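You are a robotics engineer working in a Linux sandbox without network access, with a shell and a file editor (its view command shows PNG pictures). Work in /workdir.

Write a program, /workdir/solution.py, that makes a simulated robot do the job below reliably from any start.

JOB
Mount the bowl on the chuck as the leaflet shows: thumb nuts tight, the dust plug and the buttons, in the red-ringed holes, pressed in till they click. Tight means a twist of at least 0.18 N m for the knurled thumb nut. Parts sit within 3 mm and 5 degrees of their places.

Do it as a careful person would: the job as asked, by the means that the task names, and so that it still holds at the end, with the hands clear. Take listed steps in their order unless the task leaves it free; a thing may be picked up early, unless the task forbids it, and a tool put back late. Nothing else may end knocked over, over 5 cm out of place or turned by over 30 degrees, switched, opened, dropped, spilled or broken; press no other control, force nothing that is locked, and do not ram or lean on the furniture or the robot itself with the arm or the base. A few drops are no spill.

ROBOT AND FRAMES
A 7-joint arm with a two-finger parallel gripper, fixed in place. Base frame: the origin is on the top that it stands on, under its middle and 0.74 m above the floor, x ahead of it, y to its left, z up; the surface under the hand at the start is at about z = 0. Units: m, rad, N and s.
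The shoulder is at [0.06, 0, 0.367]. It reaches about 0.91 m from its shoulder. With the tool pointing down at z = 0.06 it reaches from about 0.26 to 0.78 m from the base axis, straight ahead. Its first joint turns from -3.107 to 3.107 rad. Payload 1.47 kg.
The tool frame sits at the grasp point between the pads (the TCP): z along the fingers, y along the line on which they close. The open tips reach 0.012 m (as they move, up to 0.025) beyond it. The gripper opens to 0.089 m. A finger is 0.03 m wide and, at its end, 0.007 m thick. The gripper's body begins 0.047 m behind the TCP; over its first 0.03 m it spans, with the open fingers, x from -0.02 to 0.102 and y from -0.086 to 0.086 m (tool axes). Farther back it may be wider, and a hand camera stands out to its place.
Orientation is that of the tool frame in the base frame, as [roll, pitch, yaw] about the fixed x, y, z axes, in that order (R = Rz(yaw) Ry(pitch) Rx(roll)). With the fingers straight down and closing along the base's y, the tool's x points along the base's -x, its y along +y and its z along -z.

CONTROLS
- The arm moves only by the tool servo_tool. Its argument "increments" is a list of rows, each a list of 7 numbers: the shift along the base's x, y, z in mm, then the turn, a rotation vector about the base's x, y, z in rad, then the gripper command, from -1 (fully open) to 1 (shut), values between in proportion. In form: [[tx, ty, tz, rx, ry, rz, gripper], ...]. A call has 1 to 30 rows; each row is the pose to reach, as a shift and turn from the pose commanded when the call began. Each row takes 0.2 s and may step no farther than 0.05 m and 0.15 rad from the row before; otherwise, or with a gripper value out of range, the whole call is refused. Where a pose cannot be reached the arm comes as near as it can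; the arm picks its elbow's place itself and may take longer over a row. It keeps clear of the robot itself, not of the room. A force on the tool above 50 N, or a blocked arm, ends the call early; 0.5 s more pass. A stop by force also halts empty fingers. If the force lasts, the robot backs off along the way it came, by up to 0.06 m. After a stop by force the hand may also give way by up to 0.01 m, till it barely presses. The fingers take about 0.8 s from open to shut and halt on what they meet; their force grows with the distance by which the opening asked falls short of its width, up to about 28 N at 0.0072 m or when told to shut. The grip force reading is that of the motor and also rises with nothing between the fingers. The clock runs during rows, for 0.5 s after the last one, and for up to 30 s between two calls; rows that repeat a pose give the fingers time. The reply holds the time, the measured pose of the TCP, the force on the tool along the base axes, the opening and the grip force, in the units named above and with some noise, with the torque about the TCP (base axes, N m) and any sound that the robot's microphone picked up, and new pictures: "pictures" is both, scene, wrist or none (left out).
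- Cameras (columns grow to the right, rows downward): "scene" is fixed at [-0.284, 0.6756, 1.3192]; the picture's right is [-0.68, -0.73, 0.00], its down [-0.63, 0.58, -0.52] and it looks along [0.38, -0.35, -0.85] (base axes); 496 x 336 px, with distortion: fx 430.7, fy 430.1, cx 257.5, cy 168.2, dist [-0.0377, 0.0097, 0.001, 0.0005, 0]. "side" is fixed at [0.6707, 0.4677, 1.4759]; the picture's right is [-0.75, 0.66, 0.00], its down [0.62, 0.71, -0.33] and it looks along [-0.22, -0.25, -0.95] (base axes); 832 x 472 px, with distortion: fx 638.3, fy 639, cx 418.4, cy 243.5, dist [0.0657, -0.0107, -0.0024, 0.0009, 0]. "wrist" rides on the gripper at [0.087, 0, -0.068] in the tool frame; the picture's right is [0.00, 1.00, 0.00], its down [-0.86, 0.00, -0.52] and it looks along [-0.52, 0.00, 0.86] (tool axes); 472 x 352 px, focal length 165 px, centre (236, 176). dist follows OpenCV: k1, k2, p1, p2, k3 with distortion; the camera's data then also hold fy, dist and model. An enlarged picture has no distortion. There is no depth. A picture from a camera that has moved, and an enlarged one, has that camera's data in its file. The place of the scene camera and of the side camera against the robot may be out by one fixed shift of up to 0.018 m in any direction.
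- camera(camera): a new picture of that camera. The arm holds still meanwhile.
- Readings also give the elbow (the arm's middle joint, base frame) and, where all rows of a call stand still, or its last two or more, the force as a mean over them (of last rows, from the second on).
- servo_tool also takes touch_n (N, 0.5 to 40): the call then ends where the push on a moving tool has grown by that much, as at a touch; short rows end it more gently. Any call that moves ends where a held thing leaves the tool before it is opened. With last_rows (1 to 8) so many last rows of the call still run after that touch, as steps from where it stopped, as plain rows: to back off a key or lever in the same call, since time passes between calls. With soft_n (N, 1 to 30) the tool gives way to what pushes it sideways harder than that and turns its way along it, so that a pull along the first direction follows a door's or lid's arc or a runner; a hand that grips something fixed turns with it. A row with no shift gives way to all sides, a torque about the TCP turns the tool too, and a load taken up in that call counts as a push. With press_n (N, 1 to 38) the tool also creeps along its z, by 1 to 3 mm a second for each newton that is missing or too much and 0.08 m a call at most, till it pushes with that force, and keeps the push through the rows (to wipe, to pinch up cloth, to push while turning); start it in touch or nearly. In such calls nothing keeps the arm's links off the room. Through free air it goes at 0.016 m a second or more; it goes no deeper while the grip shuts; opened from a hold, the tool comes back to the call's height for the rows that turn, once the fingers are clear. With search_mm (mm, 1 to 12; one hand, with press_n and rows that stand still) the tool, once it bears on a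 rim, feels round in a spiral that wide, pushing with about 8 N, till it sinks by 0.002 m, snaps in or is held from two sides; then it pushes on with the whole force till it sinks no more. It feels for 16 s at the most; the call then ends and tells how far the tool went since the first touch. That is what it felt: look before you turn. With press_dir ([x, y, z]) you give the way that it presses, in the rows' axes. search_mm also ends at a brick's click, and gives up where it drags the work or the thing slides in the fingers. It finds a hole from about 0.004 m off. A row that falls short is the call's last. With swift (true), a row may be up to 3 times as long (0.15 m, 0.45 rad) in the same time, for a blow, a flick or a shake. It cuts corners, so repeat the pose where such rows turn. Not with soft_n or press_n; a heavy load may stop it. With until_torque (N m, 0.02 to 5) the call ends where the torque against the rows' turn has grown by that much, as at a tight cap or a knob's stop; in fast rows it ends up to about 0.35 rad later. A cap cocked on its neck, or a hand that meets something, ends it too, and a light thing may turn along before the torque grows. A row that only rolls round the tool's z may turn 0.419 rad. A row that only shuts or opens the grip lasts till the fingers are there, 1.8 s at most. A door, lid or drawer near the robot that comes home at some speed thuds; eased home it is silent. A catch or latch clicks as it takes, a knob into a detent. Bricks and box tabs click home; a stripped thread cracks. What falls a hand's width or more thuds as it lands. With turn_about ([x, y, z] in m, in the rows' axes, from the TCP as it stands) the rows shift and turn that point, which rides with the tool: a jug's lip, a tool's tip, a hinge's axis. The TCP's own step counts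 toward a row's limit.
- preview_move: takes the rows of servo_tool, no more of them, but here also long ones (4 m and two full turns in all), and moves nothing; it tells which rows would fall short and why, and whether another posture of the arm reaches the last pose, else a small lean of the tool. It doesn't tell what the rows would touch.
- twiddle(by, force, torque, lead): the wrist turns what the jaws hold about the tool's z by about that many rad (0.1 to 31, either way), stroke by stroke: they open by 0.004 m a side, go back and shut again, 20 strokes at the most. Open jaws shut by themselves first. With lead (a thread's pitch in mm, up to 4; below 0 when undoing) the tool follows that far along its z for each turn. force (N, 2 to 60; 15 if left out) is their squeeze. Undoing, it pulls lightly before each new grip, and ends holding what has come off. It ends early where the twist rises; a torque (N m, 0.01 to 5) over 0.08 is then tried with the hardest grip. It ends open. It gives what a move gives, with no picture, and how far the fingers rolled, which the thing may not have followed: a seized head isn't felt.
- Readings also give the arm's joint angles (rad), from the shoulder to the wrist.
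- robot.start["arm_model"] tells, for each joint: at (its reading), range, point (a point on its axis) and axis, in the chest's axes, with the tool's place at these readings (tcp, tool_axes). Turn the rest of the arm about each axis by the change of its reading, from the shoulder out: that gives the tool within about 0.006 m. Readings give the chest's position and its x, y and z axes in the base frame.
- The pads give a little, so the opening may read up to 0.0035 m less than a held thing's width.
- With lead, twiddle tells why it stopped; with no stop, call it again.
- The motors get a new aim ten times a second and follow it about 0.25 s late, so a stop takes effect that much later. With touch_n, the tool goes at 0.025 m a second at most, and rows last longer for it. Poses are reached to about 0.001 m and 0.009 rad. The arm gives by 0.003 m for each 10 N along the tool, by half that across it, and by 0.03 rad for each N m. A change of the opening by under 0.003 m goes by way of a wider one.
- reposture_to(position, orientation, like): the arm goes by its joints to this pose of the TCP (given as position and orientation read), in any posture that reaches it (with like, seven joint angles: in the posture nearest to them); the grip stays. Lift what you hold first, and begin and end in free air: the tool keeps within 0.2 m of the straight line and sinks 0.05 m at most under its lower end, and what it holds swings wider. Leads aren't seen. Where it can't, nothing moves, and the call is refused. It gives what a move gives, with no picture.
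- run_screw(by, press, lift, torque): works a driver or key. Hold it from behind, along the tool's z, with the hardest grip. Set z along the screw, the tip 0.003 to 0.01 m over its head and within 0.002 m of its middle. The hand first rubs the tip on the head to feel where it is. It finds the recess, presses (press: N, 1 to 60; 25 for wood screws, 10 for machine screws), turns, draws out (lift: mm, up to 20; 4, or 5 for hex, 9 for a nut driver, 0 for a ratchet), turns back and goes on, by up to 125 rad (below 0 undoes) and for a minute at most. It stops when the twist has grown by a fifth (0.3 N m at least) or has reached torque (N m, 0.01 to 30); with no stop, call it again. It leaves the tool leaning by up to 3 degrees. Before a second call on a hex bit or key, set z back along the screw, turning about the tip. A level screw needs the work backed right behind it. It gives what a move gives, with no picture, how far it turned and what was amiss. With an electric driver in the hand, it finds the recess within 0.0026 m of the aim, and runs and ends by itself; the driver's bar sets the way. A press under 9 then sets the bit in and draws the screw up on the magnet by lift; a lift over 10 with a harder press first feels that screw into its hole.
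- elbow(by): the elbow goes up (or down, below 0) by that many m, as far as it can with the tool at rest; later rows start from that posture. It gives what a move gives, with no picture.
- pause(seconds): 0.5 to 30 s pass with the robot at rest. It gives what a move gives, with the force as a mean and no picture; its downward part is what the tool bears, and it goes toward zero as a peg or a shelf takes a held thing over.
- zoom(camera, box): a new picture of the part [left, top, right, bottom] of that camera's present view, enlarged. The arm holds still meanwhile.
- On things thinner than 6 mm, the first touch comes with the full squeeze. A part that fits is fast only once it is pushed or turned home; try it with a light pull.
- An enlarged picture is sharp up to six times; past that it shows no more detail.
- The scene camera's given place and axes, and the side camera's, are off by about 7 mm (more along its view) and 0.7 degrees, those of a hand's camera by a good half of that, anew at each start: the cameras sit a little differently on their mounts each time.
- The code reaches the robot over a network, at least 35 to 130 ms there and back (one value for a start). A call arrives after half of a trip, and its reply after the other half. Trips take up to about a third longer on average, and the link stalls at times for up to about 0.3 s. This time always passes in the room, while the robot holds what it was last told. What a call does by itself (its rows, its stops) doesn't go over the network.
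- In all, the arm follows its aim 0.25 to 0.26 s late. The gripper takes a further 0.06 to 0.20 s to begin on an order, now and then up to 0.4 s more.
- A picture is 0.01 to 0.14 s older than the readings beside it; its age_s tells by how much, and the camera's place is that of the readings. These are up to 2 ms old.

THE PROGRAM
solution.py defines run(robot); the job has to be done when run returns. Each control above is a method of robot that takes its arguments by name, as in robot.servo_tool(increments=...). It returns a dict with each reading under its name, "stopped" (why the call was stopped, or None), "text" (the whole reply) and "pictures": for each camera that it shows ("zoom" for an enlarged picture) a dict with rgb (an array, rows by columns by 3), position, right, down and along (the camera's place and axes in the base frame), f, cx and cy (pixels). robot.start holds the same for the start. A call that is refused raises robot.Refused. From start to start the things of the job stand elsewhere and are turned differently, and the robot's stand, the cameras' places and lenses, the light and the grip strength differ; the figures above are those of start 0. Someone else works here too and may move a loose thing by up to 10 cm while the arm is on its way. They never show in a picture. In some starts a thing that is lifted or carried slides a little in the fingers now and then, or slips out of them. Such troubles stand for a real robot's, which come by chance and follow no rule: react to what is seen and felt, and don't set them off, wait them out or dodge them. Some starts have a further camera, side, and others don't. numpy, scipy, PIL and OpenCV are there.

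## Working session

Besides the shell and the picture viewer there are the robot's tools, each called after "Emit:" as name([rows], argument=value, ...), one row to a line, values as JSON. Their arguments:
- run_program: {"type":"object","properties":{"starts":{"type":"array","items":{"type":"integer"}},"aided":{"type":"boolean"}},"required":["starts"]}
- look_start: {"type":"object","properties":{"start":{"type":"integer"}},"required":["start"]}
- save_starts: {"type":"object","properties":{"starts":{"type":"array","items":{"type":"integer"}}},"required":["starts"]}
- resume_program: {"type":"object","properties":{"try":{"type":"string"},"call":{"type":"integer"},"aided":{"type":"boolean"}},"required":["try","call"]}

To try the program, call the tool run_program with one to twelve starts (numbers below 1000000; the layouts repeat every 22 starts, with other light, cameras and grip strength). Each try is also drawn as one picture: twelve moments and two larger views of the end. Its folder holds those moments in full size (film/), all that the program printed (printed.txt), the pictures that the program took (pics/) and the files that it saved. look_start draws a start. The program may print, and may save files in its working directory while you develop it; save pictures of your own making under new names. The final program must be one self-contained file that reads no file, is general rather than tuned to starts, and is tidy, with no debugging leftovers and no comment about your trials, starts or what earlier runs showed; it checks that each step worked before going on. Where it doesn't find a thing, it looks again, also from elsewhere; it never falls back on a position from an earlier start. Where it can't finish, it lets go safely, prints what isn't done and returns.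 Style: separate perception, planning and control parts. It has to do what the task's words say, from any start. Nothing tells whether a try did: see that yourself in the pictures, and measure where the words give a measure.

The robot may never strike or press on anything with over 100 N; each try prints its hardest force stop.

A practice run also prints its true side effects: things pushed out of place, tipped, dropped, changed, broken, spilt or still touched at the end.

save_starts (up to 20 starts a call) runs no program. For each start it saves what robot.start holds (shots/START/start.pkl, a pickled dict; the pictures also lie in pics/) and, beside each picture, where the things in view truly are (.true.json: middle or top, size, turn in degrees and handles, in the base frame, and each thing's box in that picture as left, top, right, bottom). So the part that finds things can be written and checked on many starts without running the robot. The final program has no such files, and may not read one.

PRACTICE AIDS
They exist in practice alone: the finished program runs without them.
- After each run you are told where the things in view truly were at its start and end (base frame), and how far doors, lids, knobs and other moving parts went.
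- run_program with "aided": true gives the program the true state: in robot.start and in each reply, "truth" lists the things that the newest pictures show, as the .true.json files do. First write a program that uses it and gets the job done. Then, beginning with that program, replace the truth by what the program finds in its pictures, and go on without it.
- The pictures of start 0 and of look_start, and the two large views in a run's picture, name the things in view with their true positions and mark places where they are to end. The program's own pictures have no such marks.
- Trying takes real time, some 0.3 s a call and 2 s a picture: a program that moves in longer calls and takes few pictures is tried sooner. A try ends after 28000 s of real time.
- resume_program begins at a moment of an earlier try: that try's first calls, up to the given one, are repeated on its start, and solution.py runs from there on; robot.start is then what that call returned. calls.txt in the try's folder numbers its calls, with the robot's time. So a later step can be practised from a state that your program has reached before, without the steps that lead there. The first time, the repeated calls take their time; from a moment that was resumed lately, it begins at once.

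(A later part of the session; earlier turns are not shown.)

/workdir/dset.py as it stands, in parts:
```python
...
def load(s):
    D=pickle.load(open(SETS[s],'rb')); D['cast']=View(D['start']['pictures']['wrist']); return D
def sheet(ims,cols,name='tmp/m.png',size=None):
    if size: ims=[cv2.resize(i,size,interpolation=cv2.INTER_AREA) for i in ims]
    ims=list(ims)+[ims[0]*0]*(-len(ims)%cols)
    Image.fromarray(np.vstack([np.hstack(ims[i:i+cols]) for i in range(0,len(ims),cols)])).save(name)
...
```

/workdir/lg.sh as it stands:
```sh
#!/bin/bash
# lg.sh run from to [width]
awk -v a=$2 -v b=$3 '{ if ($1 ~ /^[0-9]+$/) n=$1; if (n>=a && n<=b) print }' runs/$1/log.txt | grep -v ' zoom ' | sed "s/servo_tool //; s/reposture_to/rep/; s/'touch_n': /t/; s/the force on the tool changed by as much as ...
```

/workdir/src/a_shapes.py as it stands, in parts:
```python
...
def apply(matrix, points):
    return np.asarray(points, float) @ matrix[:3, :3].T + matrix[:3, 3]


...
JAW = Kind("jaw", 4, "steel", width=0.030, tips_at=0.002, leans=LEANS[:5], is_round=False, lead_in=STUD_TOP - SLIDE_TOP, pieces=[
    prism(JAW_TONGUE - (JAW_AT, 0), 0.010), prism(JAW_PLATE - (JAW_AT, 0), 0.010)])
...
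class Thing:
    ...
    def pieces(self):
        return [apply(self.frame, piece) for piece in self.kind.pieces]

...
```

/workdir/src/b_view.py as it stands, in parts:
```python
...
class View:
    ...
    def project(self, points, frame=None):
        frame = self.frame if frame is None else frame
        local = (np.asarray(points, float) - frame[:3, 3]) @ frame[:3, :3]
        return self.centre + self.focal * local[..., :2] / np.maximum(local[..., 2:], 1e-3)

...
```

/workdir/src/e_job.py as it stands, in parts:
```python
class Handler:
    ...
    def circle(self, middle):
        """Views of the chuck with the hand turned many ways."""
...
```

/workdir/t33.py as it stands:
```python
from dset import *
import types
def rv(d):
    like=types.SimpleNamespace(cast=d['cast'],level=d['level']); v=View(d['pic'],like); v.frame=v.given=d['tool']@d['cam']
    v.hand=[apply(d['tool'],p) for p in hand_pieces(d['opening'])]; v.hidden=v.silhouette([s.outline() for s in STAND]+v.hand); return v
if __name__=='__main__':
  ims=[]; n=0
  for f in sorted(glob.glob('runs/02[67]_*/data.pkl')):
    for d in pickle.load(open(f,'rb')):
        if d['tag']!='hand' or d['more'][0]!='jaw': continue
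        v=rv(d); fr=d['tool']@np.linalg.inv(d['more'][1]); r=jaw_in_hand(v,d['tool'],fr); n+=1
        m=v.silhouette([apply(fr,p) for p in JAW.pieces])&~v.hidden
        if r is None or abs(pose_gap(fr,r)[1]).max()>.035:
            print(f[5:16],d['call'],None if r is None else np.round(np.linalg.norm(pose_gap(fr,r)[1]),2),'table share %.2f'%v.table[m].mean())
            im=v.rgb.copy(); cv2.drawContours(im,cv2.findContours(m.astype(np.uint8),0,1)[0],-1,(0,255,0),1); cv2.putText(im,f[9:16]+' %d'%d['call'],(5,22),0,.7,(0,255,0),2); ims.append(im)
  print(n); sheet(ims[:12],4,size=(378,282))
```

```bash
cd /workdir && cat > t35.py <<'E'
from t33 import *
ims=[]
for r in ('032_start11','032_start12'):
    D=[d for d in pickle.load(open(f'runs/{r}/data.pkl','rb')) if d['tag']=='rings' and np.linalg.norm(d['more'][0][:2,3]-(.2057,.1634))<.01]
    for d in D[:2]:
        v=rv(d); im=np.clip(255*(v.rgb/255.)**.55,0,255).astype(np.uint8); im=cv2.resize(im,None,fx=1.6,fy=1.6,interpolation=cv2.INTER_CUBIC)
        for y in np.arange(.12,.2161,.004): cv2.circle(im,tuple((1.6*v.project((.136,y,.1))).astype(int).tolist()),1,(0,255,0),-1)
        for p in apply(d['more'][0],JAW.pieces[1][1::2]): cv2.circle(im,tuple((1.6*v.project(p)).astype(int).tolist()),2,(255,0,0),-1)
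        cv2.putText(im,r+' %d'%d['call'],(5,22),0,.7,(0,255,0),2); ims.append(im)
sheet(ims,2)
E
python t35.py; grep -n -A12 "== fit jaw upright \[0.2057 0.1634" runs/032_start11/log.txt | grep -v zoom | cut -c1-230; grep -h "twiddle\|top excess\|joints" runs/032_start11/log.txt | sed 's/ M \[[^]]*\]//; s/F \[[^]]*\]//; s/twiddle {.by.: 31, //' | cut -c1-200 | head -90
```

```text
234:== fit jaw upright [0.2057 0.1634]
236-196 311s reposture_to [ 1.13 -0.53 -0.38  3.   -0.31  0.66 -2.88] -> [0.2256, 0.1833, 0.1721] F [0.8, 0.3, -2.1] M [0.07, -0.04, 0.03] w 30.1 g22  
237-   way: ends seated cost 1.8 tilt -0.00 open 16 goal [0.2257 0.1829 0.1149]
239-   slid jaw [-0.5 -0.   2.3] pitch -3.4
240-199 312s reposture_to [ 1.35 -0.52 -0.63  2.94 -0.43  0.75 -2.78] -> [0.2269, 0.1841, 0.1725] F [-0.7, -0.3, -2.5] M [0.02, -0.07, 0.03] w 30.1 g22  
241-   way: ends seated cost 1.2 tilt 0.06 open 16 goal [0.2266 0.1837 0.1155]
243-202 314s servo_tool (6, [0.0, 0.0, -27.5], 1.0, {'touch_n': 4}) -> [0.2263, 0.184, 0.1454] F [0.2, -0.7, -0.9] M [0.07, -0.04, 0.0] w 30.1 g22  
244-203 319s servo_tool (30, [0.0, 0.0, -29.1], 1.0, {'touch_n': 3}) -> [0.2271, 0.1839, 0.1272] F [0.0, 1.2, -1.5] M [0.08, -0.05, 0.0] w 30.1 g21 stopped in row 22: the force on the tool changed by as much as was asked; t 
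245-204 322s servo_tool (5, [0.0, 0.0, 0.0], 1.0, {'press_n': 12, 'press_dir': [0, 0, -1], 'search_mm': 4}) -> [0.2281, 0.1842, 0.1178] F [0.83, -0.82, 3.68] M [0.09, 0.07, -0.02] w 30.1 g22 stopped in row 5: it sank and bears aga
246-   insert jaw True calls 3 off [1.5 0.5 2.3]
   joints [ 0.14 -0.18  0.59  2.88  0.26  0.44  2.59] None
256 459s 'lead': 1.5, 'force': 15, 'torque': 0.25} -> [0.2871, 0.1794, 0.1356]  w 38.8 g0  {'fingers rolled': 17.279, 'strokes': 7}
   joints [ 0.01 -0.18  0.73  2.88  0.35  0.42  3.04] None
257 518s 'lead': 1.5, 'force': 15, 'torque': 0.25} -> [0.287, 0.179, 0.1322]  w 38.8 g0  {'fingers rolled': 16.232, 'strokes': 6}
   joints [ 0.25 -0.15  0.47  2.89  0.21  0.39  1.25] None
258 588s 'lead': 1.5, 'force': 15, 'torque': 0.25} -> [0.2866, 0.1797, 0.1294]  w 38.8 g0  {'fingers rolled': 10.647, 'strokes': 8}
   joints [-0.06 -0.18  0.81  2.88  0.33  0.4   3.08] None
259 653s 'lead': 0.1, 'force': 60, 'torque': 0.25} -> [0.2874, 0.1796, 0.1287]  w 38.8 g0  {'fingers rolled': 14.486, 'strokes': 6}
   joints [-0.05 -0.18  0.81  2.88  0.33  0.4   3.08] None
261 716s 'lead': 0.1, 'force': 60, 'torque': 0.25} -> [0.2873, 0.1799, 0.1298]  w 38.8 g0  {'fingers rolled': 12.566, 'strokes': 5}
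   joints [-0.04 -0.18  0.79  2.88  0.32  0.4   3.07] None
262 788s 'lead': 0.1, 'force': 60, 'torque': 0.25} -> [0.2879, 0.1801, 0.1295]  w 38.8 g0  {'fingers rolled': 15.708, 'strokes': 6}
   top excess 0.0 thumb nut 3
   joints [ 0.38 -0.13  0.32  2.89  0.11  0.38  0.66] None
274 874s 'lead': 0.1, 'force': 15, 'torque': 0.25} -> [0.2868, 0.1797, 0.1278]  w 39.2 g0  {'fingers rolled': 11.345, 'strokes': 7}
   joints [ 0.14 -0.16  0.58  2.88  0.27  0.41  1.24] None
276 951s 'lead': 0.1, 'force': 15, 'torque': 0.25} -> [0.2867, 0.1799, 0.1303]  w 39.2 g0  {'fingers rolled': 10.123, 'strokes': 10}
   joints [ 0.26 -0.15  0.45  2.89  0.23  0.39  0.85] None
277 1011s 'lead': 0.1, 'force': 15, 'torque': 0.25} -> [0.2863, 0.1796, 0.1298]  w 39.9 g0 the twist at the wrist rose to the torque asked for {'fingers rolled': 9.023, 'strokes': 8}
   top excess 0.0 thumb nut 3
   joints [ 0.45 -0.02  0.38  2.74  0.03  0.43  2.64] None
306 1112s 'lead': 1.5, 'force': 15, 'torque': 0.25} -> [0.2872, 0.2449, 0.1332]  w 39.3 g0  {'fingers rolled': 17.802, 'strokes': 7}
   joints [ 0.39 -0.01  0.44  2.74  0.03  0.4   2.65] None
307 1172s 'lead': 1.5, 'force': 15, 'torque': 0.25} -> [0.2873, 0.2449, 0.1309]  w 39.3 g0  {'fingers rolled': 15.708, 'strokes': 6}
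   joints [ 0.4  -0.01  0.42  2.75  0.01  0.38  0.56] None
308 1232s 'lead': 1.5, 'force': 15, 'torque': 0.25} -> [0.2875, 0.2444, 0.1293]  w 39.3 g0  {'fingers rolled': 7.313, 'strokes': 7}
   joints [ 0.38 -0.01  0.45  2.76  0.03  0.38  2.63] None
309 1295s 'lead': 0.1, 'force': 60, 'torque': 0.25} -> [0.2873, 0.2449, 0.1292]  w 39.3 g0  {'fingers rolled': 14.661, 'strokes': 6}
   joints [ 0.42 -0.01  0.4   2.75  0.02  0.39 -1.58] None
311 1366s 'lead': 0.1, 'force': 60, 'torque': 0.25} -> [0.2865, 0.2446, 0.1291]  w 39.3 g0  {'fingers rolled': 8.36, 'strokes': 7}
   joints [ 0.4  -0.01  0.42  2.75  0.04  0.38  1.22] None
313 1449s 'lead': 0.1, 'force': 60, 'torque': 0.25} -> [0.2869, 0.2443, 0.1285]  w 40.0 g0  {'fingers rolled': 16.441, 'strokes': 8}
   top excess 0.1 thumb nut 3
   joints [ 0.53 -0.    0.29  2.74  0.    0.4   0.02] None
325 1531s 'lead': 0.1, 'force': 15, 'torque': 0.25} -> [0.2871, 0.2446, 0.1284]  w 39.2 g0 the twist at the wrist rose to the torque asked for {'fingers rolled': 9.477, 'strokes': 8}
   top excess 0.0 thumb nut 3
   joints [ 0.13 -0.22  0.96  2.86  0.41  0.43  3.08] None
353 1633s 'lead': 1.5, 'force': 15, 'torque': 0.25} -> [0.222, 0.2447, 0.133]  w 39.0 g0  {'fingers rolled': 19.897, 'strokes': 7}
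   joints [ 0.1  -0.2   0.99  2.86  0.4   0.42  3.08] None
354 1693s 'lead': 1.5, 'force': 15, 'torque': 0.25} -> [0.2221, 0.2436, 0.1297]  w 38.7 g0  {'fingers rolled': 15.708, 'strokes': 6}
   joints [ 0.4  -0.14  0.65  2.87  0.18  0.39  1.14] None
355 1755s 'lead': 0.1, 'force': 15, 'torque': 0.25} -> [0.2221, 0.2448, 0.1282]  w 39.3 g0  {'fingers rolled': 7.33, 'strokes': 7}
   joints [ 0.1  -0.2   0.99  2.86  0.4   0.42  3.08] None
357 1824s 'lead': 0.1, 'force': 60, 'torque': 0.25} -> [0.2214, 0.2443, 0.1298]  w 39.3 g0  {'fingers rolled': 14.661, 'strokes': 7}
   joints [ 0.05 -0.2   1.04  2.85  0.41  0.43  3.08] None
358 1886s 'lead': 0.1, 'force': 60, 'torque': 0.25} -> [0.2224, 0.2454, 0.1294]  w 39.3 g0  {'fingers rolled': 12.566, 'strokes': 5}
   joints [ 0.42 -0.14  0.62  2.87  0.16  0.39  0.8 ] None
359 1956s 'lead': 0.1, 'force': 60, 'torque': 0.25} -> [0.2229, 0.245, 0.1289]  w 39.3 g0  {'fingers rolled': 11.153, 'strokes': 6}
   top excess -0.1 thumb nut 3
   joints [ 0.76 -0.13  0.24  2.87  0.08  0.39 -0.11] None
372 2021s 'lead': 0.1, 'force': 15, 'torque': 0.25} -> [0.222, 0.2448, 0.13]  w 39.2 g0 the twist at the wrist rose to the torque asked for {'fingers rolled': 4.765, 'strokes': 7}
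   top excess -0.1 thumb nut 3
   joints [ 0.23 -0.4   0.8   3.02  0.64  0.5   2.68] None
400 2124s 'lead': 1.5, 'force': 15, 'torque': 0.25} -> [0.2224, 0.1797, 0.1329]  w 38.9 g0  {'fingers rolled': 18.5, 'strokes': 7}
   joints [ 0.27 -0.38  0.76  3.03  0.62  0.46  2.35] None
401 2183s 'lead': 1.5, 'force': 15, 'torque': 0.25} -> [0.2219, 0.1792, 0.1295]  w 39.4 g0  {'fingers rolled': 15.359, 'strokes': 6}
   joints [ 0.32 -0.36  0.7   3.03  0.55  0.44  1.76] None
402 2245s 'lead': 0.1, 'force': 15, 'torque': 0.25} -> [0.2216, 0.1805, 0.129]  w 39.4 g0  {'fingers rolled': 8.762, 'strokes': 7}
   joints [ 0.3  -0.37  0.71  3.03  0.55  0.46  1.74] None
404 2309s 'lead': 0.1, 'force': 60, 'torque': 0.25} -> [0.2224, 0.1793, 0.1308]  w 40.4 g0  {'fingers rolled': 12.566, 'strokes': 5}
   joints [ 0.31 -0.35  0.7   3.03  0.56  0.45  1.73] None
405 2372s 'lead': 1.5, 'force': 60, 'torque': 0.25} -> [0.222, 0.1799, 0.1289]  w 38.9 g0  {'fingers rolled': 12.566, 'strokes': 5}
   joints [ 0.3  -0.36  0.71  3.03  0.56  0.45  1.71] None
407 2436s 'lead': 0.1, 'force': 60, 'torque': 0.25} -> [0.2222, 0.1791, 0.1289]  w 39.9 g0  {'fingers rolled': 12.566, 'strokes': 5}
   top excess 0.2 thumb nut 3
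   joints [ 0.63 -0.31  0.28  3.05  0.21  0.41  0.34] None
419 2484s 'lead': 0.1, 'force': 15, 'torque': 0.25} -> [0.2218, 0.1795, 0.1296]  w 39.1 g0 it turns too hard, or the strokes slip, at about 0.22 N m {'fingers rolled': 3.386, 'strokes': 4}
   top excess -0.2 thumb nut 3
```

View /workdir/tmp/m.png

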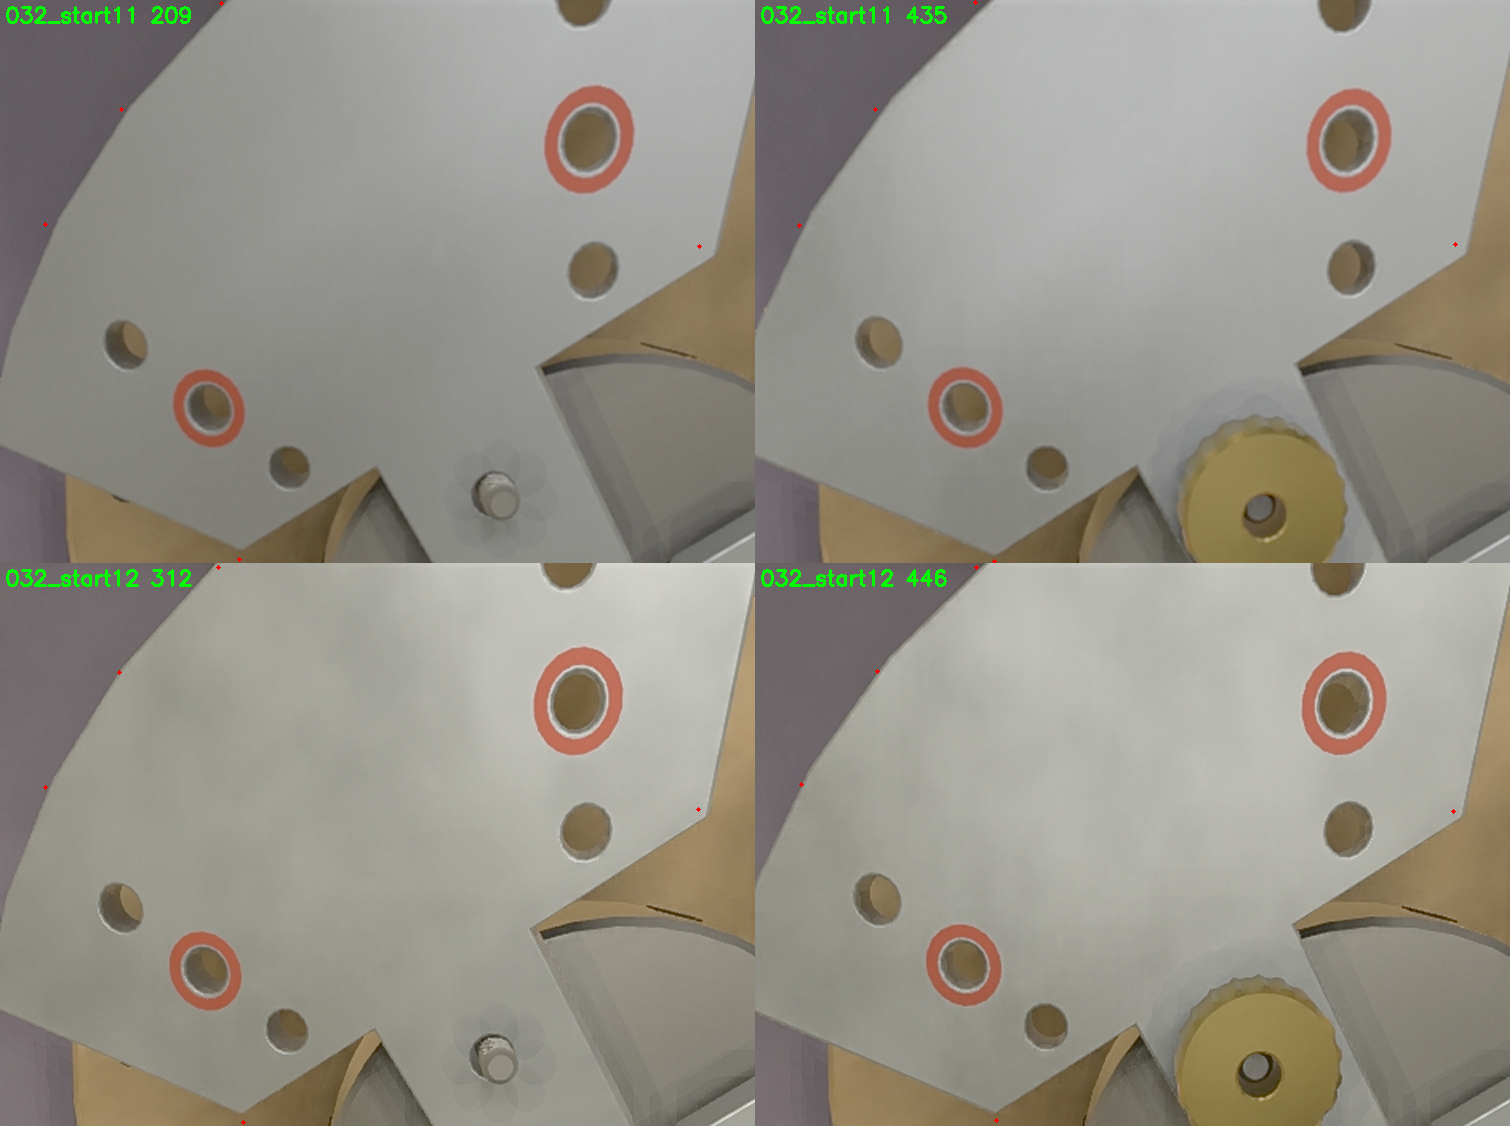

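```bash
cd /workdir && echo "--16"; ./lg.sh 032_start16 196 232 200; echo "--6"; ./lg.sh 032_start6 262 280 170; echo "--0"; ./lg.sh 032_start0 462 476 170
```

```text
--16
196 328s rep [ 0.21 -0.68  0.    2.86  0.    0.96  0.21] -> [0.3125,0.053,0.2496] F [0.1,-0.4,-0.1] w 89.3 g0  
   rings [array([-1.2, 1.2]),array([-1.2, 1.5])]
== mount jaw
== inspect jaw upright [0.3921 0.377 ]
198 330s rep [ 0.77  0.14  0.    2.39 -0.    0.62 -0.48] -> [0.3673,0.3012,0.1687] F [-0.2,-0.3,0.2] w 89.3 g0  
201 334s rep [ 0.82  0.34  0.    2.19 -0.    0.61  2.5 ] -> [0.39,0.3531,0.14] F [0.0,0.6,-0.3] w 89.3 g0  
   measured upright 0.89 head 22 true tilt 0 err [ 0.2 -0.  -0. ]
== take jaw upright [0.3902 0.377 ]
204 336s (1,[0.0,0.0,0.0],-0.03) -> [0.3898,0.3531,0.14] F [-0.05,-0.16,0.06] w 46.1 g0  
205 340s rep [ 0.88  0.37  0.    2.22 -0.    0.55  0.49] -> [0.3646,0.3665,0.1233] F [-0.6,0.7,-0.8] w 46.1 g0  
   way: ends seated cost 0.2 tilt 0.00 open 16 goal [0.3648 0.3665 0.0268]
208 342s (2,[0.0,0.0,-56.5],-0.03,{t5}) -> [0.3646,0.3672,0.0665] F [0.3,0.1,0.9] w 46.1 g0  
209 345s (9,[0.0,0.0,-40.0],-0.03,{t4}) -> [0.3653,0.3665,0.026] F [-0.9,-0.6,0.4] w 46.1 g0  
210 346s (2,[0.0,0.0,0.0],1.0) -> [0.3652,0.3664,0.0261] F [0.19,-0.18,0.31] w 30.0 g28  
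211 349s (9,[0.0,0.0,40.0],1.0) -> [0.3647,0.3663,0.067] F [-0.9,0.1,-1.9] w 30.0 g28  
212 350s (6,[0.0,0.0,60.5],1.0) -> [0.3651,0.3661,0.1266] F [-0.6,0.0,-2.1] w 30.0 g27  
== fit jaw upright [ 0.2108 -0.03  ]
   slid jaw [-0.7 -0.  -1.2] pitch 0.7
214 353s rep [ 0.99 -0.05 -0.49  2.51  1.24 -0.06  0.6 ] -> [0.5281,0.1584,0.2709] F [-0.4,0.7,-1.7] w 30.0 g28  
REFUSED rep it found no way there; nothing moved
REFUSED rep it found no way there; nothing moved
215 354s rep [ 0.99 -0.16 -0.59  2.59  1.56 -0.21  0.61] -> [0.5055,0.0624,0.2648] F [-0.1,-0.4,-1.1] w 30.0 g28  
216 355s rep [ 1.04 -0.26 -0.73  2.66  1.87 -0.37  0.64] -> [0.4431,-0.0113,0.2339] F [0.2,0.1,-2.6] w 30.0 g28  
217 357s rep [ 1.14 -0.47 -1.02  2.81  2.49 -0.68  0.69] -> [0.2369,-0.0296,0.1703] F [-0.3,0.4,-2.7] w 30.0 g28  
218 preview_move would fall short: row 6,7,8,9,10,11,12,13,14 (row 6: the arm would meet the robot's body; short by 0.006 m and 0.0 rad; another posture of the arm reaches the last pose)
219 359s rep [ 1.25 -0.92 -0.67  2.46  2.62 -1.48  0.84] -> [0.2365,-0.0295,0.3699] F [-0.7,-0.3,-2.7] w 30.0 g28  
220 360s rep [ 1.35 -0.73 -1.13  2.86  2.22 -0.87  1.03] -> [0.2367,-0.0293,0.1703] F [-0.2,-0.3,-2.4] w 30.0 g28  
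221 preview_move would fall short: row 6,7,8,9,10,11,12,13,14 (row 6: the arm would meet the robot's body; short by 0.006 m and 0.0 rad; another posture of the arm reaches the last pose)
222 362s rep [ 1.48 -1.09 -0.69  2.49  2.53 -1.6   1.08] -> [0.2366,-0.03,0.3701] F [0.8,-0.3,-1.6] w 30.0 g28  
223 363s rep [ 1.5  -1.06 -1.21  2.91  2.02 -1.14  1.27] -> [0.2367,-0.0295,0.1701] F [-0.3,0.2,-2.9] w 30.0 g28  
224 preview_move would fall short: row 6,7,8,9,10,11,12,13,14 (row 6: the arm would meet the robot's body; short by 0.006 m and 0.0 rad; another posture of the arm reaches the last pose)
   no way
!! setback: the jaw cannot be brought over its seat jaw upright [0.3902 0.377 ]
225 364s (3,[0.0,0.0,29.9],1.0) -> [0.2367,-0.0296,0.2011] F [-0.3,-0.3,-1.9] w 30.0 g28  
== put_down seated
REFUSED rep it found no way there; nothing moved
227 366s rep [ 1.27 -0.75 -0.81  2.81  1.63 -0.76  0.99] -> [0.4241,-0.0057,0.287] F [-0.3,-0.6,-1.9] w 30.0 g28  
REFUSED rep it found no way there; nothing moved
228 367s rep [ 1.15 -0.59 -0.65  2.78  1.38 -0.53  0.9 ] -> [0.4742,0.0515,0.3311] F [1.3,0.5,-1.9] w 30.0 g28  
229 368s rep [ 1.1  -0.47 -0.54  2.75  1.09 -0.36  0.82] -> [0.4915,0.1306,0.3514] F [0.0,-0.4,-1.4] w 30.0 g28  
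230 371s rep [0.78 0.08 0.   2.64 0.01 0.43 0.46] -> [0.3153,0.2522,0.1257] F [0.3,-0.6,-2.3] w 30.0 g27  
   way: ends upright cost 0.7 tilt -0.01 open 16 goal [0.3151 0.2517 0.0252]
--6
263 419s rep [ 0.59 -1.16  0.    2.98  0.    1.32 -0.25] -> [0.2092,0.0992,0.2742] F [-0.5,0.8,-0.4] w 89.0 g0  
   measured upright 0.91 head 0 true tilt 0 err [-0.9 -0.5  0. ]
== take thumb nut upright [0.1501 0.0325]
   no way
!! setback: the thumb nut cannot be reached thumb nut upright [0.1501 0.0325]
== make_room 
266 422s (2,[0.0,0.0,0.0],1.0) -> [0.2092,0.0991,0.2739] F [0.14,-0.2,0.09] w 0.0 g18  
267 426s rep [-1.53  0.47  1.06  2.62 -0.25  1.23 -2.73] -> [0.2064,-0.0293,0.127] F [-0.6,0.6,-0.2] w 0.0 g18  
   shove [ 0.1651 -0.0058  0.0294] [0.1851 0.0288 0.0294] cost 3.5
269 429s (3,[-0.0,0.0,-60.2],1.0,{t5}) -> [0.2049,-0.0291,0.0667] F [0.9,0.2,-0.1] w 0.0 g18  
270 432s (12,[-40.7,23.5,-37.3],1.0,{t3}) -> [0.1651,-0.0058,0.0292] F [-0.4,-1.2,0.5] w 0.0 g19  
271 435s (14,[20.0,34.6,0.0],1.0,{t8}) -> [0.1767,0.0142,0.0294] F [0.1,-0.7,0.4] w 0.0 g18 row 10: the force on the tool changed by as much as was asked; t 
272 437s (8,[40.7,-23.5,37.3],1.0) -> [0.2182,-0.0087,0.0668] F [-0.1,1.2,0.4] w 0.0 g18  
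273 439s (7,[0.0,0.0,60.1],1.0) -> [0.2184,-0.0091,0.1268] F [0.7,-0.5,-1.1] w 0.0 g18  
274 441s rep [-1.64  0.4   1.28  2.61 -0.14  1.31 -2.72] -> [0.2183,-0.0095,0.1603] F [0.0,0.3,-0.3] w 0.0 g18  
275 443s rep [-0.56 -0.47 -0.11  2.92  0.1   1.02 -2.81] -> [0.2232,-0.0942,0.1825] F [-0.5,-0.7,-0.2] w 0.0 g19  
276 445s (1,[0.0,0.0,0.0],-1.0) -> [0.2231,-0.0942,0.1823] F [0.04,0.13,0.02] w 88.7 g0  
== inspect thumb nut upright [0.6463 0.0207]
278 449s rep [-0.02  0.46  0.    2.08  0.    0.6  -0.44] -> [0.5718,-0.0122,0.1213] F [-0.3,-0.1,0.3] w 88.7 g0  
--0
462 1308s rep [-0.64 -0.33  0.63  2.82  0.13  0.94  2.77] -> [0.2761,-0.0266,0.1652] F [0.3,0.3,0.2] w 33.9 g0  
463 1309s (1,[0.0,0.0,0.0],-1.0) -> [0.276,-0.0266,0.1651] F [0.13,0.0,0.13] w 88.6 g0  
466 1317s rep [-1.91  0.63  1.06  1.99 -0.34  1.56 -2.7 ] -> [0.2685,-0.2784,0.2024] F [-0.2,-0.2,0.3] w 88.6 g0  
   measured upright 0.84 head 0 true tilt 0 err [-0.4  0.  -0.5]
== take button upright [ 0.1446 -0.051 ]
   no way
!! setback: the button cannot be reached button upright [ 0.1446 -0.051 ]
== make_room 
   no way
469 1321s rep [-1.78  0.54  0.85  2.27 -0.29  1.24 -2.75] -> [0.243,-0.2209,0.1214] F [-0.6,-0.6,-0.2] w 88.6 g0  
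== inspect button upright [ 0.1548 -0.221 ]
471 1322s rep [-1.81  0.42  0.9   2.26 -0.2   1.32 -2.81] -> [0.2429,-0.221,0.16] F [0.7,-0.8,0.3] w 88.6 g0  
472 1324s rep [-1.34 -0.2  -0.    2.82 -0.    0.52 -2.6 ] -> [0.1296,-0.2983,0.1601] F [0.1,0.5,-0.3] w 88.6 g0  
473 1325s rep [-1.34 -0.06 -0.    2.83 -0.    0.37 -2.6 ] -> [0.1299,-0.2985,0.1241] F [0.3,0.2,-0.7] w 88.6 g0  
476 1327s rep [-1.17 -0.14 -0.    3.05 -0.    0.23 -2.84] -> [0.1554,-0.2224,0.1021] F [0.4,0.5,0.1] w 88.6 g0  
```

```bash
cd /workdir && echo "--9"; ./lg.sh 032_start9 68 140 150 | grep -v "^[0-9]* [0-9]*s (1,.0.0,0.0,0.0"; echo "--15"; ./lg.sh 032_start15 56 68 170;  ./lg.sh 032_start15 270 280 170; echo "--1"; grep "setback\|way: ends\|no way\|measured" runs/032_start1/log.txt | tail -52 | cut -c1-140
```

```text
--9
68 87s rep [ 0.36  0.12 -0.    2.52 -0.    0.5  -1.74] -> [0.4303,0.1391,0.1403] F [-0.2,-0.2,0.1] w 88.8 g0  
   measured upright 0.91 head 152 true tilt 0 err [ 0.1 -0.   0. ]
== take jaw upright [0.4421 0.118 ]
72 91s rep [ 0.25  0.23 -0.    2.44 -0.    0.47 -2.41] -> [0.4663,0.1055,0.1233] F [0.2,-1.0,0.1] w 45.9 g0  
   way: ends seated cost 0.1 tilt 0.00 open 16 goal [0.4665 0.1053 0.0268]
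75 94s (2,[0.0,0.0,-56.5],-0.03,{t5}) -> [0.4666,0.105,0.0671] F [0.1,-0.2,-0.2] w 45.9 g0  
76 97s (8,[0.0,0.0,-40.0],-0.03,{t4}) -> [0.4673,0.1054,0.0333] F [-0.2,-0.3,2.6] w 45.9 g0 row 8: the force on the tool changed by as much as was ask
77 98s (4,[-0.8,-0.1,33.5],-0.03) -> [0.465,0.1059,0.0669] F [-1.1,0.3,0.7] w 45.9 g0  
78 99s (2,[0.0,0.0,56.5],-0.03) -> [0.4663,0.1063,0.1237] F [-0.4,0.6,-1.1] w 45.9 g0  
!! setback: the fingers could not get round the jaw jaw upright [0.4421 0.118 ]
79 100s (1,[0.0,0.0,6.3],-0.03) -> [0.4659,0.1063,0.13] F [0.5,-0.5,0.4] w 45.9 g0  
80 101s rep [ 0.16  0.09 -0.    2.26 -0.    0.79 -2.35] -> [0.5059,0.0719,0.2223] F [0.3,-0.8,-0.1] w 45.9 g0  
== inspect jaw upright [0.2444 0.1736]
83 105s rep [ 0.54 -0.24 -0.    2.82 -0.    0.56 -2.39] -> [0.3221,0.1574,0.169] F [-0.2,0.6,-0.3] w 88.8 g0  
86 109s rep [ 0.76 -0.23 -0.    2.93 -0.    0.44 -0.08] -> [0.2609,0.192,0.1404] F [0.4,-0.6,0.3] w 88.8 g0  
   measured upright 0.90 head 98 true tilt 0 err [-0.6 -0.3  0. ]
== take jaw upright [0.2474 0.1717]
90 114s rep [ 0.65 -0.28 -0.    3.06 -0.    0.36 -1.05] -> [0.251,0.1443,0.123] F [0.2,0.1,0.2] w 45.6 g0  
   way: ends seated cost 0.9 tilt 0.00 open 16 goal [0.251  0.1445 0.0268]
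93 117s (2,[-0.0,-0.0,-56.5],-0.03,{t5}) -> [0.2512,0.1443,0.0689] F [0.0,-0.5,0.1] w 45.6 g0  
94 120s (9,[0.0,0.0,-40.0],-0.03,{t4}) -> [0.2511,0.1439,0.0272] F [0.5,0.4,0.7] w 45.6 g0  
95 121s (2,[0.0,0.0,0.0],1.0) -> [0.251,0.1438,0.0273] F [0.31,-0.06,0.71] w 30.2 g28  
96 123s (9,[0.0,0.0,40.0],1.0) -> [0.2502,0.1437,0.0666] F [-0.3,-0.2,-1.4] w 30.2 g27  
97 125s (6,[0.0,0.0,60.5],1.0) -> [0.2493,0.1442,0.127] F [0.2,0.5,-2.8] w 30.2 g28  
== fit jaw upright [ 0.33   -0.1491]
99 126s rep [ 0.64 -0.48  0.01  3.05  0.01  0.58 -1.06] -> [0.2498,0.1444,0.1602] F [-0.2,-0.4,-2.0] w 30.2 g28  
100 130s rep [-0.42 -0.29  0.    2.85 -0.    0.58  1.16] -> [0.33,-0.1208,0.1728] F [0.7,0.4,-2.8] w 30.2 g28  
   way: ends seated cost 0.5 tilt 0.00 open 16 goal [ 0.3301 -0.1209  0.1153]
   slid jaw [-0.9 -0.   1.2] pitch -1.1
103 131s rep [-0.42 -0.3   0.01  2.85 -0.03  0.58  1.19] -> [0.3303,-0.1211,0.1736] F [-1.0,0.6,-0.7] w 30.2 g28  
   way: ends seated cost 0.1 tilt 0.02 open 16 goal [ 0.3301 -0.1213  0.116 ]
106 133s (6,[0.0,-0.0,-27.5],1.0,{t4}) -> [0.3303,-0.1217,0.1462] F [0.0,0.5,-1.0] w 30.2 g28  
107 136s (30,[0.0,0.0,-29.1],1.0,{t3}) -> [0.3299,-0.1216,0.1347] F [-0.7,-0.5,-1.8] w 30.2 g28 row 14: the force on the tool changed by as much as wa
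108 155s (5,[0.0,0.0,0.0],1.0,{'press_n': 12,'search_mm': 4}) -> [0.33,-0.1199,0.1145] F [-0.46,-0.43,5.4] w 30.2 g28  {'the tool went since the first
   insert jaw True calls 3 off [-0.1  1.4 -1.5]
110 158s (7,[0.0,0.0,54.1],-0.03) -> [0.3284,-0.1169,0.1657] F [-0.7,0.1,-0.8] w 46.2 g0  
111 160s rep [-0.28 -0.4   0.    2.84 -0.    0.71  1.39] -> [0.3384,-0.0808,0.1997] F [-0.3,-0.5,-0.1] w 46.2 g0  
   rings [array([-1.7,-1.2]),array([-0. ,-1.4])]
== mount jaw
== inspect jaw upright [0.4791 0.1708]
114 164s rep [ 0.38 -0.02 -0.    2.59 -0.    0.57 -0.04] -> [0.4064,0.1386,0.1691] F [0.1,0.3,-0.3] w 88.8 g0  
117 167s rep [ 0.35  0.31 -0.    2.24 -0.    0.59  0.77] -> [0.5014,0.1613,0.1405] F [-0.2,0.3,0.1] w 88.8 g0  
   measured upright 0.90 head 151 true tilt 0 err [-0.1  0.4  0. ]
== take jaw upright [0.4789 0.1714]
   no way
!! setback: the jaw cannot be reached jaw upright [0.4789 0.1714]
== make_room 
120 172s (2,[0.0,0.0,0.0],1.0) -> [0.5013,0.1609,0.1405] F [-0.02,-0.13,-0.12] w 0.0 g22  
121 174s rep [ 0.26  0.38 -0.    2.2  -0.    0.56 -0.53] -> [0.5262,0.1236,0.1248] F [0.4,-0.4,-0.7] w 0.0 g23  
   shove [0.5263 0.1241 0.0269] [0.498  0.1524 0.0269] cost 3.1
123 177s (2,[0.0,0.0,-57.5],1.0,{t5}) -> [0.5265,0.1248,0.067] F [-0.6,0.0,0.7] w 0.0 g23  
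124 180s (9,[0.0,0.0,-40.0],1.0,{t3}) -> [0.5268,0.1224,0.0268] F [0.2,0.8,-0.6] w 0.0 g23  
125 183s (14,[-28.3,28.3,0.0],1.0,{t8}) -> [0.4982,0.1519,0.0275] F [0.6,-0.9,0.1] w 0.0 g22  
126 185s (6,[0.0,0.0,40.0],1.0) -> [0.4985,0.1528,0.0675] F [-0.1,0.1,-0.1] w 0.0 g23  
127 187s (6,[0.0,0.0,56.9],1.0) -> [0.4975,0.1525,0.1248] F [-0.4,0.6,-0.6] w 0.0 g23  
128 189s rep [ 0.21  0.04 -0.    2.32 -0.    0.78 -1.46] -> [0.4876,0.0935,0.2222] F [-0.7,0.2,-0.3] w 0.0 g22  
== inspect jaw upright [0.4398 0.3047]
131 192s rep [ 0.53  0.19 -0.    2.32 -0.    0.64 -1.15] -> [0.4482,0.2256,0.1689] F [0.7,0.4,0.0] w 88.7 g0  
134 196s rep [ 0.7   0.3  -0.    2.26 -0.    0.58 -2.65] -> [0.416,0.3001,0.1405] F [-0.1,-0.6,0.1] w 88.7 g0  
   measured upright 0.89 head 61 true tilt 0 err [ 0.4 -0.7  0. ]
== take jaw upright [0.4384 0.3033]
   no way
!! setback: the jaw cannot be reached jaw upright [0.4384 0.3033]
== make_room 
137 201s (2,[0.0,0.0,0.0],1.0) -> [0.416,0.3001,0.1403] F [-0.01,0.03,-0.02] w 0.0 g21  
138 204s rep [ 0.53  0.49 -0.    2.01 -0.    0.64 -0.52] -> [0.5149,0.2666,0.1242] F [0.2,-0.3,-0.2] w 0.0 g22  
   shove [0.515  0.2672 0.0269] [0.4803 0.2872 0.0269] cost 2.2
140 207s (2,[0.0,0.0,-57.5],1.0,{t5}) -> [0.5162,0.2672,0.0665] F [-0.5,0.3,0.6] w 0.0 g22  
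--15
   measured upright 0.91 head 0 true tilt 0 err [-0.  -0.1  0. ]
== take dust plug upright [ 0.363  -0.5231]
58 71s (1,[0.0,0.0,0.0],0.08) -> [0.3648,-0.5262,0.1099] F [-0.15,-0.05,-0.04] w 41.4 g0  
59 72s rep [-1.05  0.71 -0.    1.64 -0.    0.79 -1.57] -> [0.363,-0.5233,0.1236] F [0.9,-0.4,0.1] w 41.4 g0  
   way: ends seated cost 0.0 tilt 0.00 open 16 goal [ 0.363  -0.5231  0.05  ]
62 74s (2,[0.0,-0.0,-33.9],0.08,{t5}) -> [0.3635,-0.5223,0.0899] F [0.4,0.5,0.3] w 41.4 g0  
63 76s (8,[0.0,0.0,-40.0],0.08,{t4}) -> [0.3625,-0.5232,0.0496] F [-0.7,0.8,-0.8] w 41.4 g0  
64 78s (2,[0.0,0.0,0.0],1.0) -> [0.3625,-0.5232,0.0496] F [0.16,-0.14,-0.15] w 0.0 g16  
65 79s (1,[0.0,0.0,0.0],0.08) -> [0.3625,-0.5232,0.0496] F [0.1,0.04,-0.22] w 40.9 g0  
66 82s (8,[0.0,0.0,40.0],0.08) -> [0.3636,-0.5228,0.0907] F [0.0,-0.5,-0.2] w 40.9 g0  
67 83s (6,[0.0,0.0,60.5],0.08) -> [0.3623,-0.5226,0.1505] F [0.0,0.3,-0.1] w 40.9 g0  
!! setback: the fingers did not close on the dust plug as they should dust plug upright [ 0.363  -0.5231]
68 86s rep [-1.18  0.54 -0.    1.61 -0.    0.99 -1.59] -> [0.2919,-0.5548,0.2211] F [0.2,-0.2,-0.5] w 40.9 g0  
   measured upright 0.78 head 0 true tilt 0 err [-0.4 -0.6 -0.5]
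== take button upright [0.4586 0.0094]
271 572s (1,[0.0,0.0,0.0],0.43) -> [0.4717,0.0432,0.1726] F [-0.16,0.01,-0.04] w 25.5 g0  
272 574s rep [-0.88  0.45  1.    1.98 -0.34  1.29 -2.84] -> [0.4873,0.009,0.2199] F [-0.2,-0.5,-0.4] w 25.5 g0  
273 576s rep [-0.78  0.63  0.86  2.03 -0.5   1.11 -2.75] -> [0.4871,0.0095,0.1287] F [0.8,0.4,-0.5] w 25.5 g0  
   way: ends seated cost 5.1 tilt 0.35 open 7 goal [0.46   0.0094 0.0422]
276 577s (1,[0.0,-0.0,-11.2],0.43,{t5}) -> [0.4871,0.0098,0.1168] F [-0.1,0.6,0.0] w 25.5 g0  
277 581s (17,[-27.4,0.0,-75.1],0.43,{t4}) -> [0.4611,0.0085,0.0448] F [-1.3,0.0,0.1] w 25.5 g0 row 17: the force on the tool changed by as much as was asked; t 
278 583s (8,[26.4,0.9,72.6],0.43) -> [0.4862,0.0101,0.1166] F [-0.2,-0.7,0.4] w 25.5 g0  
279 584s (1,[0.0,0.0,11.2],0.43) -> [0.4859,0.0101,0.1287] F [1.0,0.4,0.6] w 25.5 g0  
!! setback: the fingers could not get round the button button upright [0.4586 0.0094]
280 585s (1,[0.0,0.0,1.3],0.43) -> [0.4861,0.0104,0.1296] F [0.3,-0.4,0.3] w 25.5 g0  
--1
   measured upright 0.79 head 0 true tilt 0 err [-0.4  0.  -0.5]
   way: ends seated cost 2.5 tilt -0.35 open 16 goal [ 0.459  -0.1503  0.0422]
   way: ends seated cost 2.2 tilt -0.35 open 16 goal [ 0.4132 -0.1139  0.1314]
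   measured upright 0.73 head 0 true tilt 0 err [ 0.9  0.  -0.5]
   way: ends seated cost 0.0 tilt 0.00 open 16 goal [ 0.5069 -0.207   0.0386]
379 719s reposture_to [ 0.   -0.3   0.    2.81 -0.    0.63  2.36] -> [0.3642, 0.0018, 0.1837] F [-0.2, -0.3, -0.5] M [0.03, 0.02, 0.0] w 0.0
!! setback: the button is not in the fingers button upright [ 0.5069 -0.207 ]
   measured lying 0.77 head 85 true tilt 87 err [-0.1 -0.  -0.1]
   way: ends upright cost 2.2 tilt 1.05 open 16 goal [ 0.5134 -0.0268  0.0275]
!! setback: the button is not in the fingers button lying [ 0.5123 -0.0384]
   measured lying 0.79 head -94 true tilt 87 err [ 0.4 -0.6 -0.1]
   way: ends lying cost 4.8 tilt -0.35 open 16 goal [ 0.5153 -0.0059  0.0305]
   way: ends lying cost 4.6 tilt -0.35 open 16 goal [0.4806 0.1223 0.0303]
   measured lying 0.81 head -108 true tilt 87 err [-0.2  0.3 -0.1]
   way: ends lying cost 4.2 tilt -0.05 open 16 goal [0.4807 0.1208 0.0272]
   way: ends lying cost 4.0 tilt -0.05 open 16 goal [0.4798 0.1211 0.0272]
   measured lying 0.82 head -109 true tilt 87 err [ 0.6  0.2 -0.1]
   way: ends lying cost 4.2 tilt -0.05 open 16 goal [0.4804 0.1207 0.0272]
   way: ends lying cost 4.0 tilt -0.05 open 16 goal [0.4805 0.1208 0.0268]
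   measured lying 0.82 head -109 true tilt 87 err [-0.   0.2 -0.1]
   way: ends lying cost 4.2 tilt -0.05 open 16 goal [0.4808 0.1207 0.0272]
   way: ends lying cost 4.0 tilt -0.05 open 16 goal [0.4798 0.1204 0.0271]
   measured lying 0.80 head -108 true tilt 87 err [-0.2  0.3 -0.1]
   way: ends lying cost 4.1 tilt 0.05 open 16 goal [0.4807 0.1208 0.0272]
   way: ends lying cost 4.0 tilt 0.05 open 16 goal [0.4803 0.1208 0.0277]
   measured lying 0.81 head -110 true tilt 87 err [ 0.3  0.1 -0.1]
   way: ends lying cost 4.1 tilt -0.05 open 16 goal [0.4811 0.1206 0.0272]
   way: ends lying cost 4.0 tilt -0.05 open 16 goal [0.4802 0.121  0.027 ]
   measured lying 0.82 head -109 true tilt 87 err [-0.2  0.4 -0.1]
   way: ends lying cost 4.2 tilt -0.05 open 16 goal [0.4807 0.1209 0.0272]
   way: ends lying cost 4.0 tilt -0.05 open 16 goal [0.4803 0.1209 0.0271]
   measured lying 0.81 head -109 true tilt 87 err [-0.1 -0.3 -0.1]
   way: ends lying cost 4.2 tilt -0.05 open 16 goal [0.4807 0.1212 0.0272]
!! setback: the button is not in the fingers button lying [0.4804 0.1203]
   measured lying 0.81 head -105 true tilt 87 err [ 0.1 -0.1 -0.1]
   way: ends lying cost 4.1 tilt -0.05 open 16 goal [0.4622 0.0674 0.0272]
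   way: ends lying cost 4.1 tilt -0.05 open 16 goal [0.4802 0.1204 0.0275]
   measured lying 0.80 head -109 true tilt 87 err [ 0.2  0.2 -0.1]
   way: ends lying cost 4.2 tilt -0.05 open 16 goal [0.481  0.1216 0.0272]
   way: ends lying cost 4.0 tilt -0.05 open 16 goal [0.4804 0.121  0.0268]
   measured lying 0.82 head -109 true tilt 87 err [-0.   0.2 -0.1]
   way: ends lying cost 4.2 tilt -0.05 open 16 goal [0.4808 0.1207 0.0272]
   way: ends lying cost 4.1 tilt -0.05 open 16 goal [0.48   0.121  0.0271]
   measured lying 0.82 head -109 true tilt 87 err [ 0.6  0.4 -0.1]
   way: ends lying cost 4.2 tilt -0.05 open 16 goal [0.4803 0.1209 0.0272]
   way: ends lying cost 4.0 tilt -0.05 open 16 goal [0.4808 0.1209 0.027 ]
   measured lying 0.81 head -107 true tilt 87 err [ 0.3 -0.5 -0.1]
   way: ends lying cost 4.2 tilt -0.05 open 16 goal [0.4812 0.1209 0.0272]
   way: ends lying cost 4.0 tilt -0.05 open 16 goal [0.4804 0.1205 0.0269]
   measured lying 0.82 head -111 true tilt 87 err [-0.1  0.3 -0.1]
   way: ends lying cost 4.2 tilt -0.05 open 16 goal [0.4815 0.1208 0.0272]
   way: ends lying cost 4.0 tilt -0.05 open 16 goal [0.4808 0.1211 0.0271]
```

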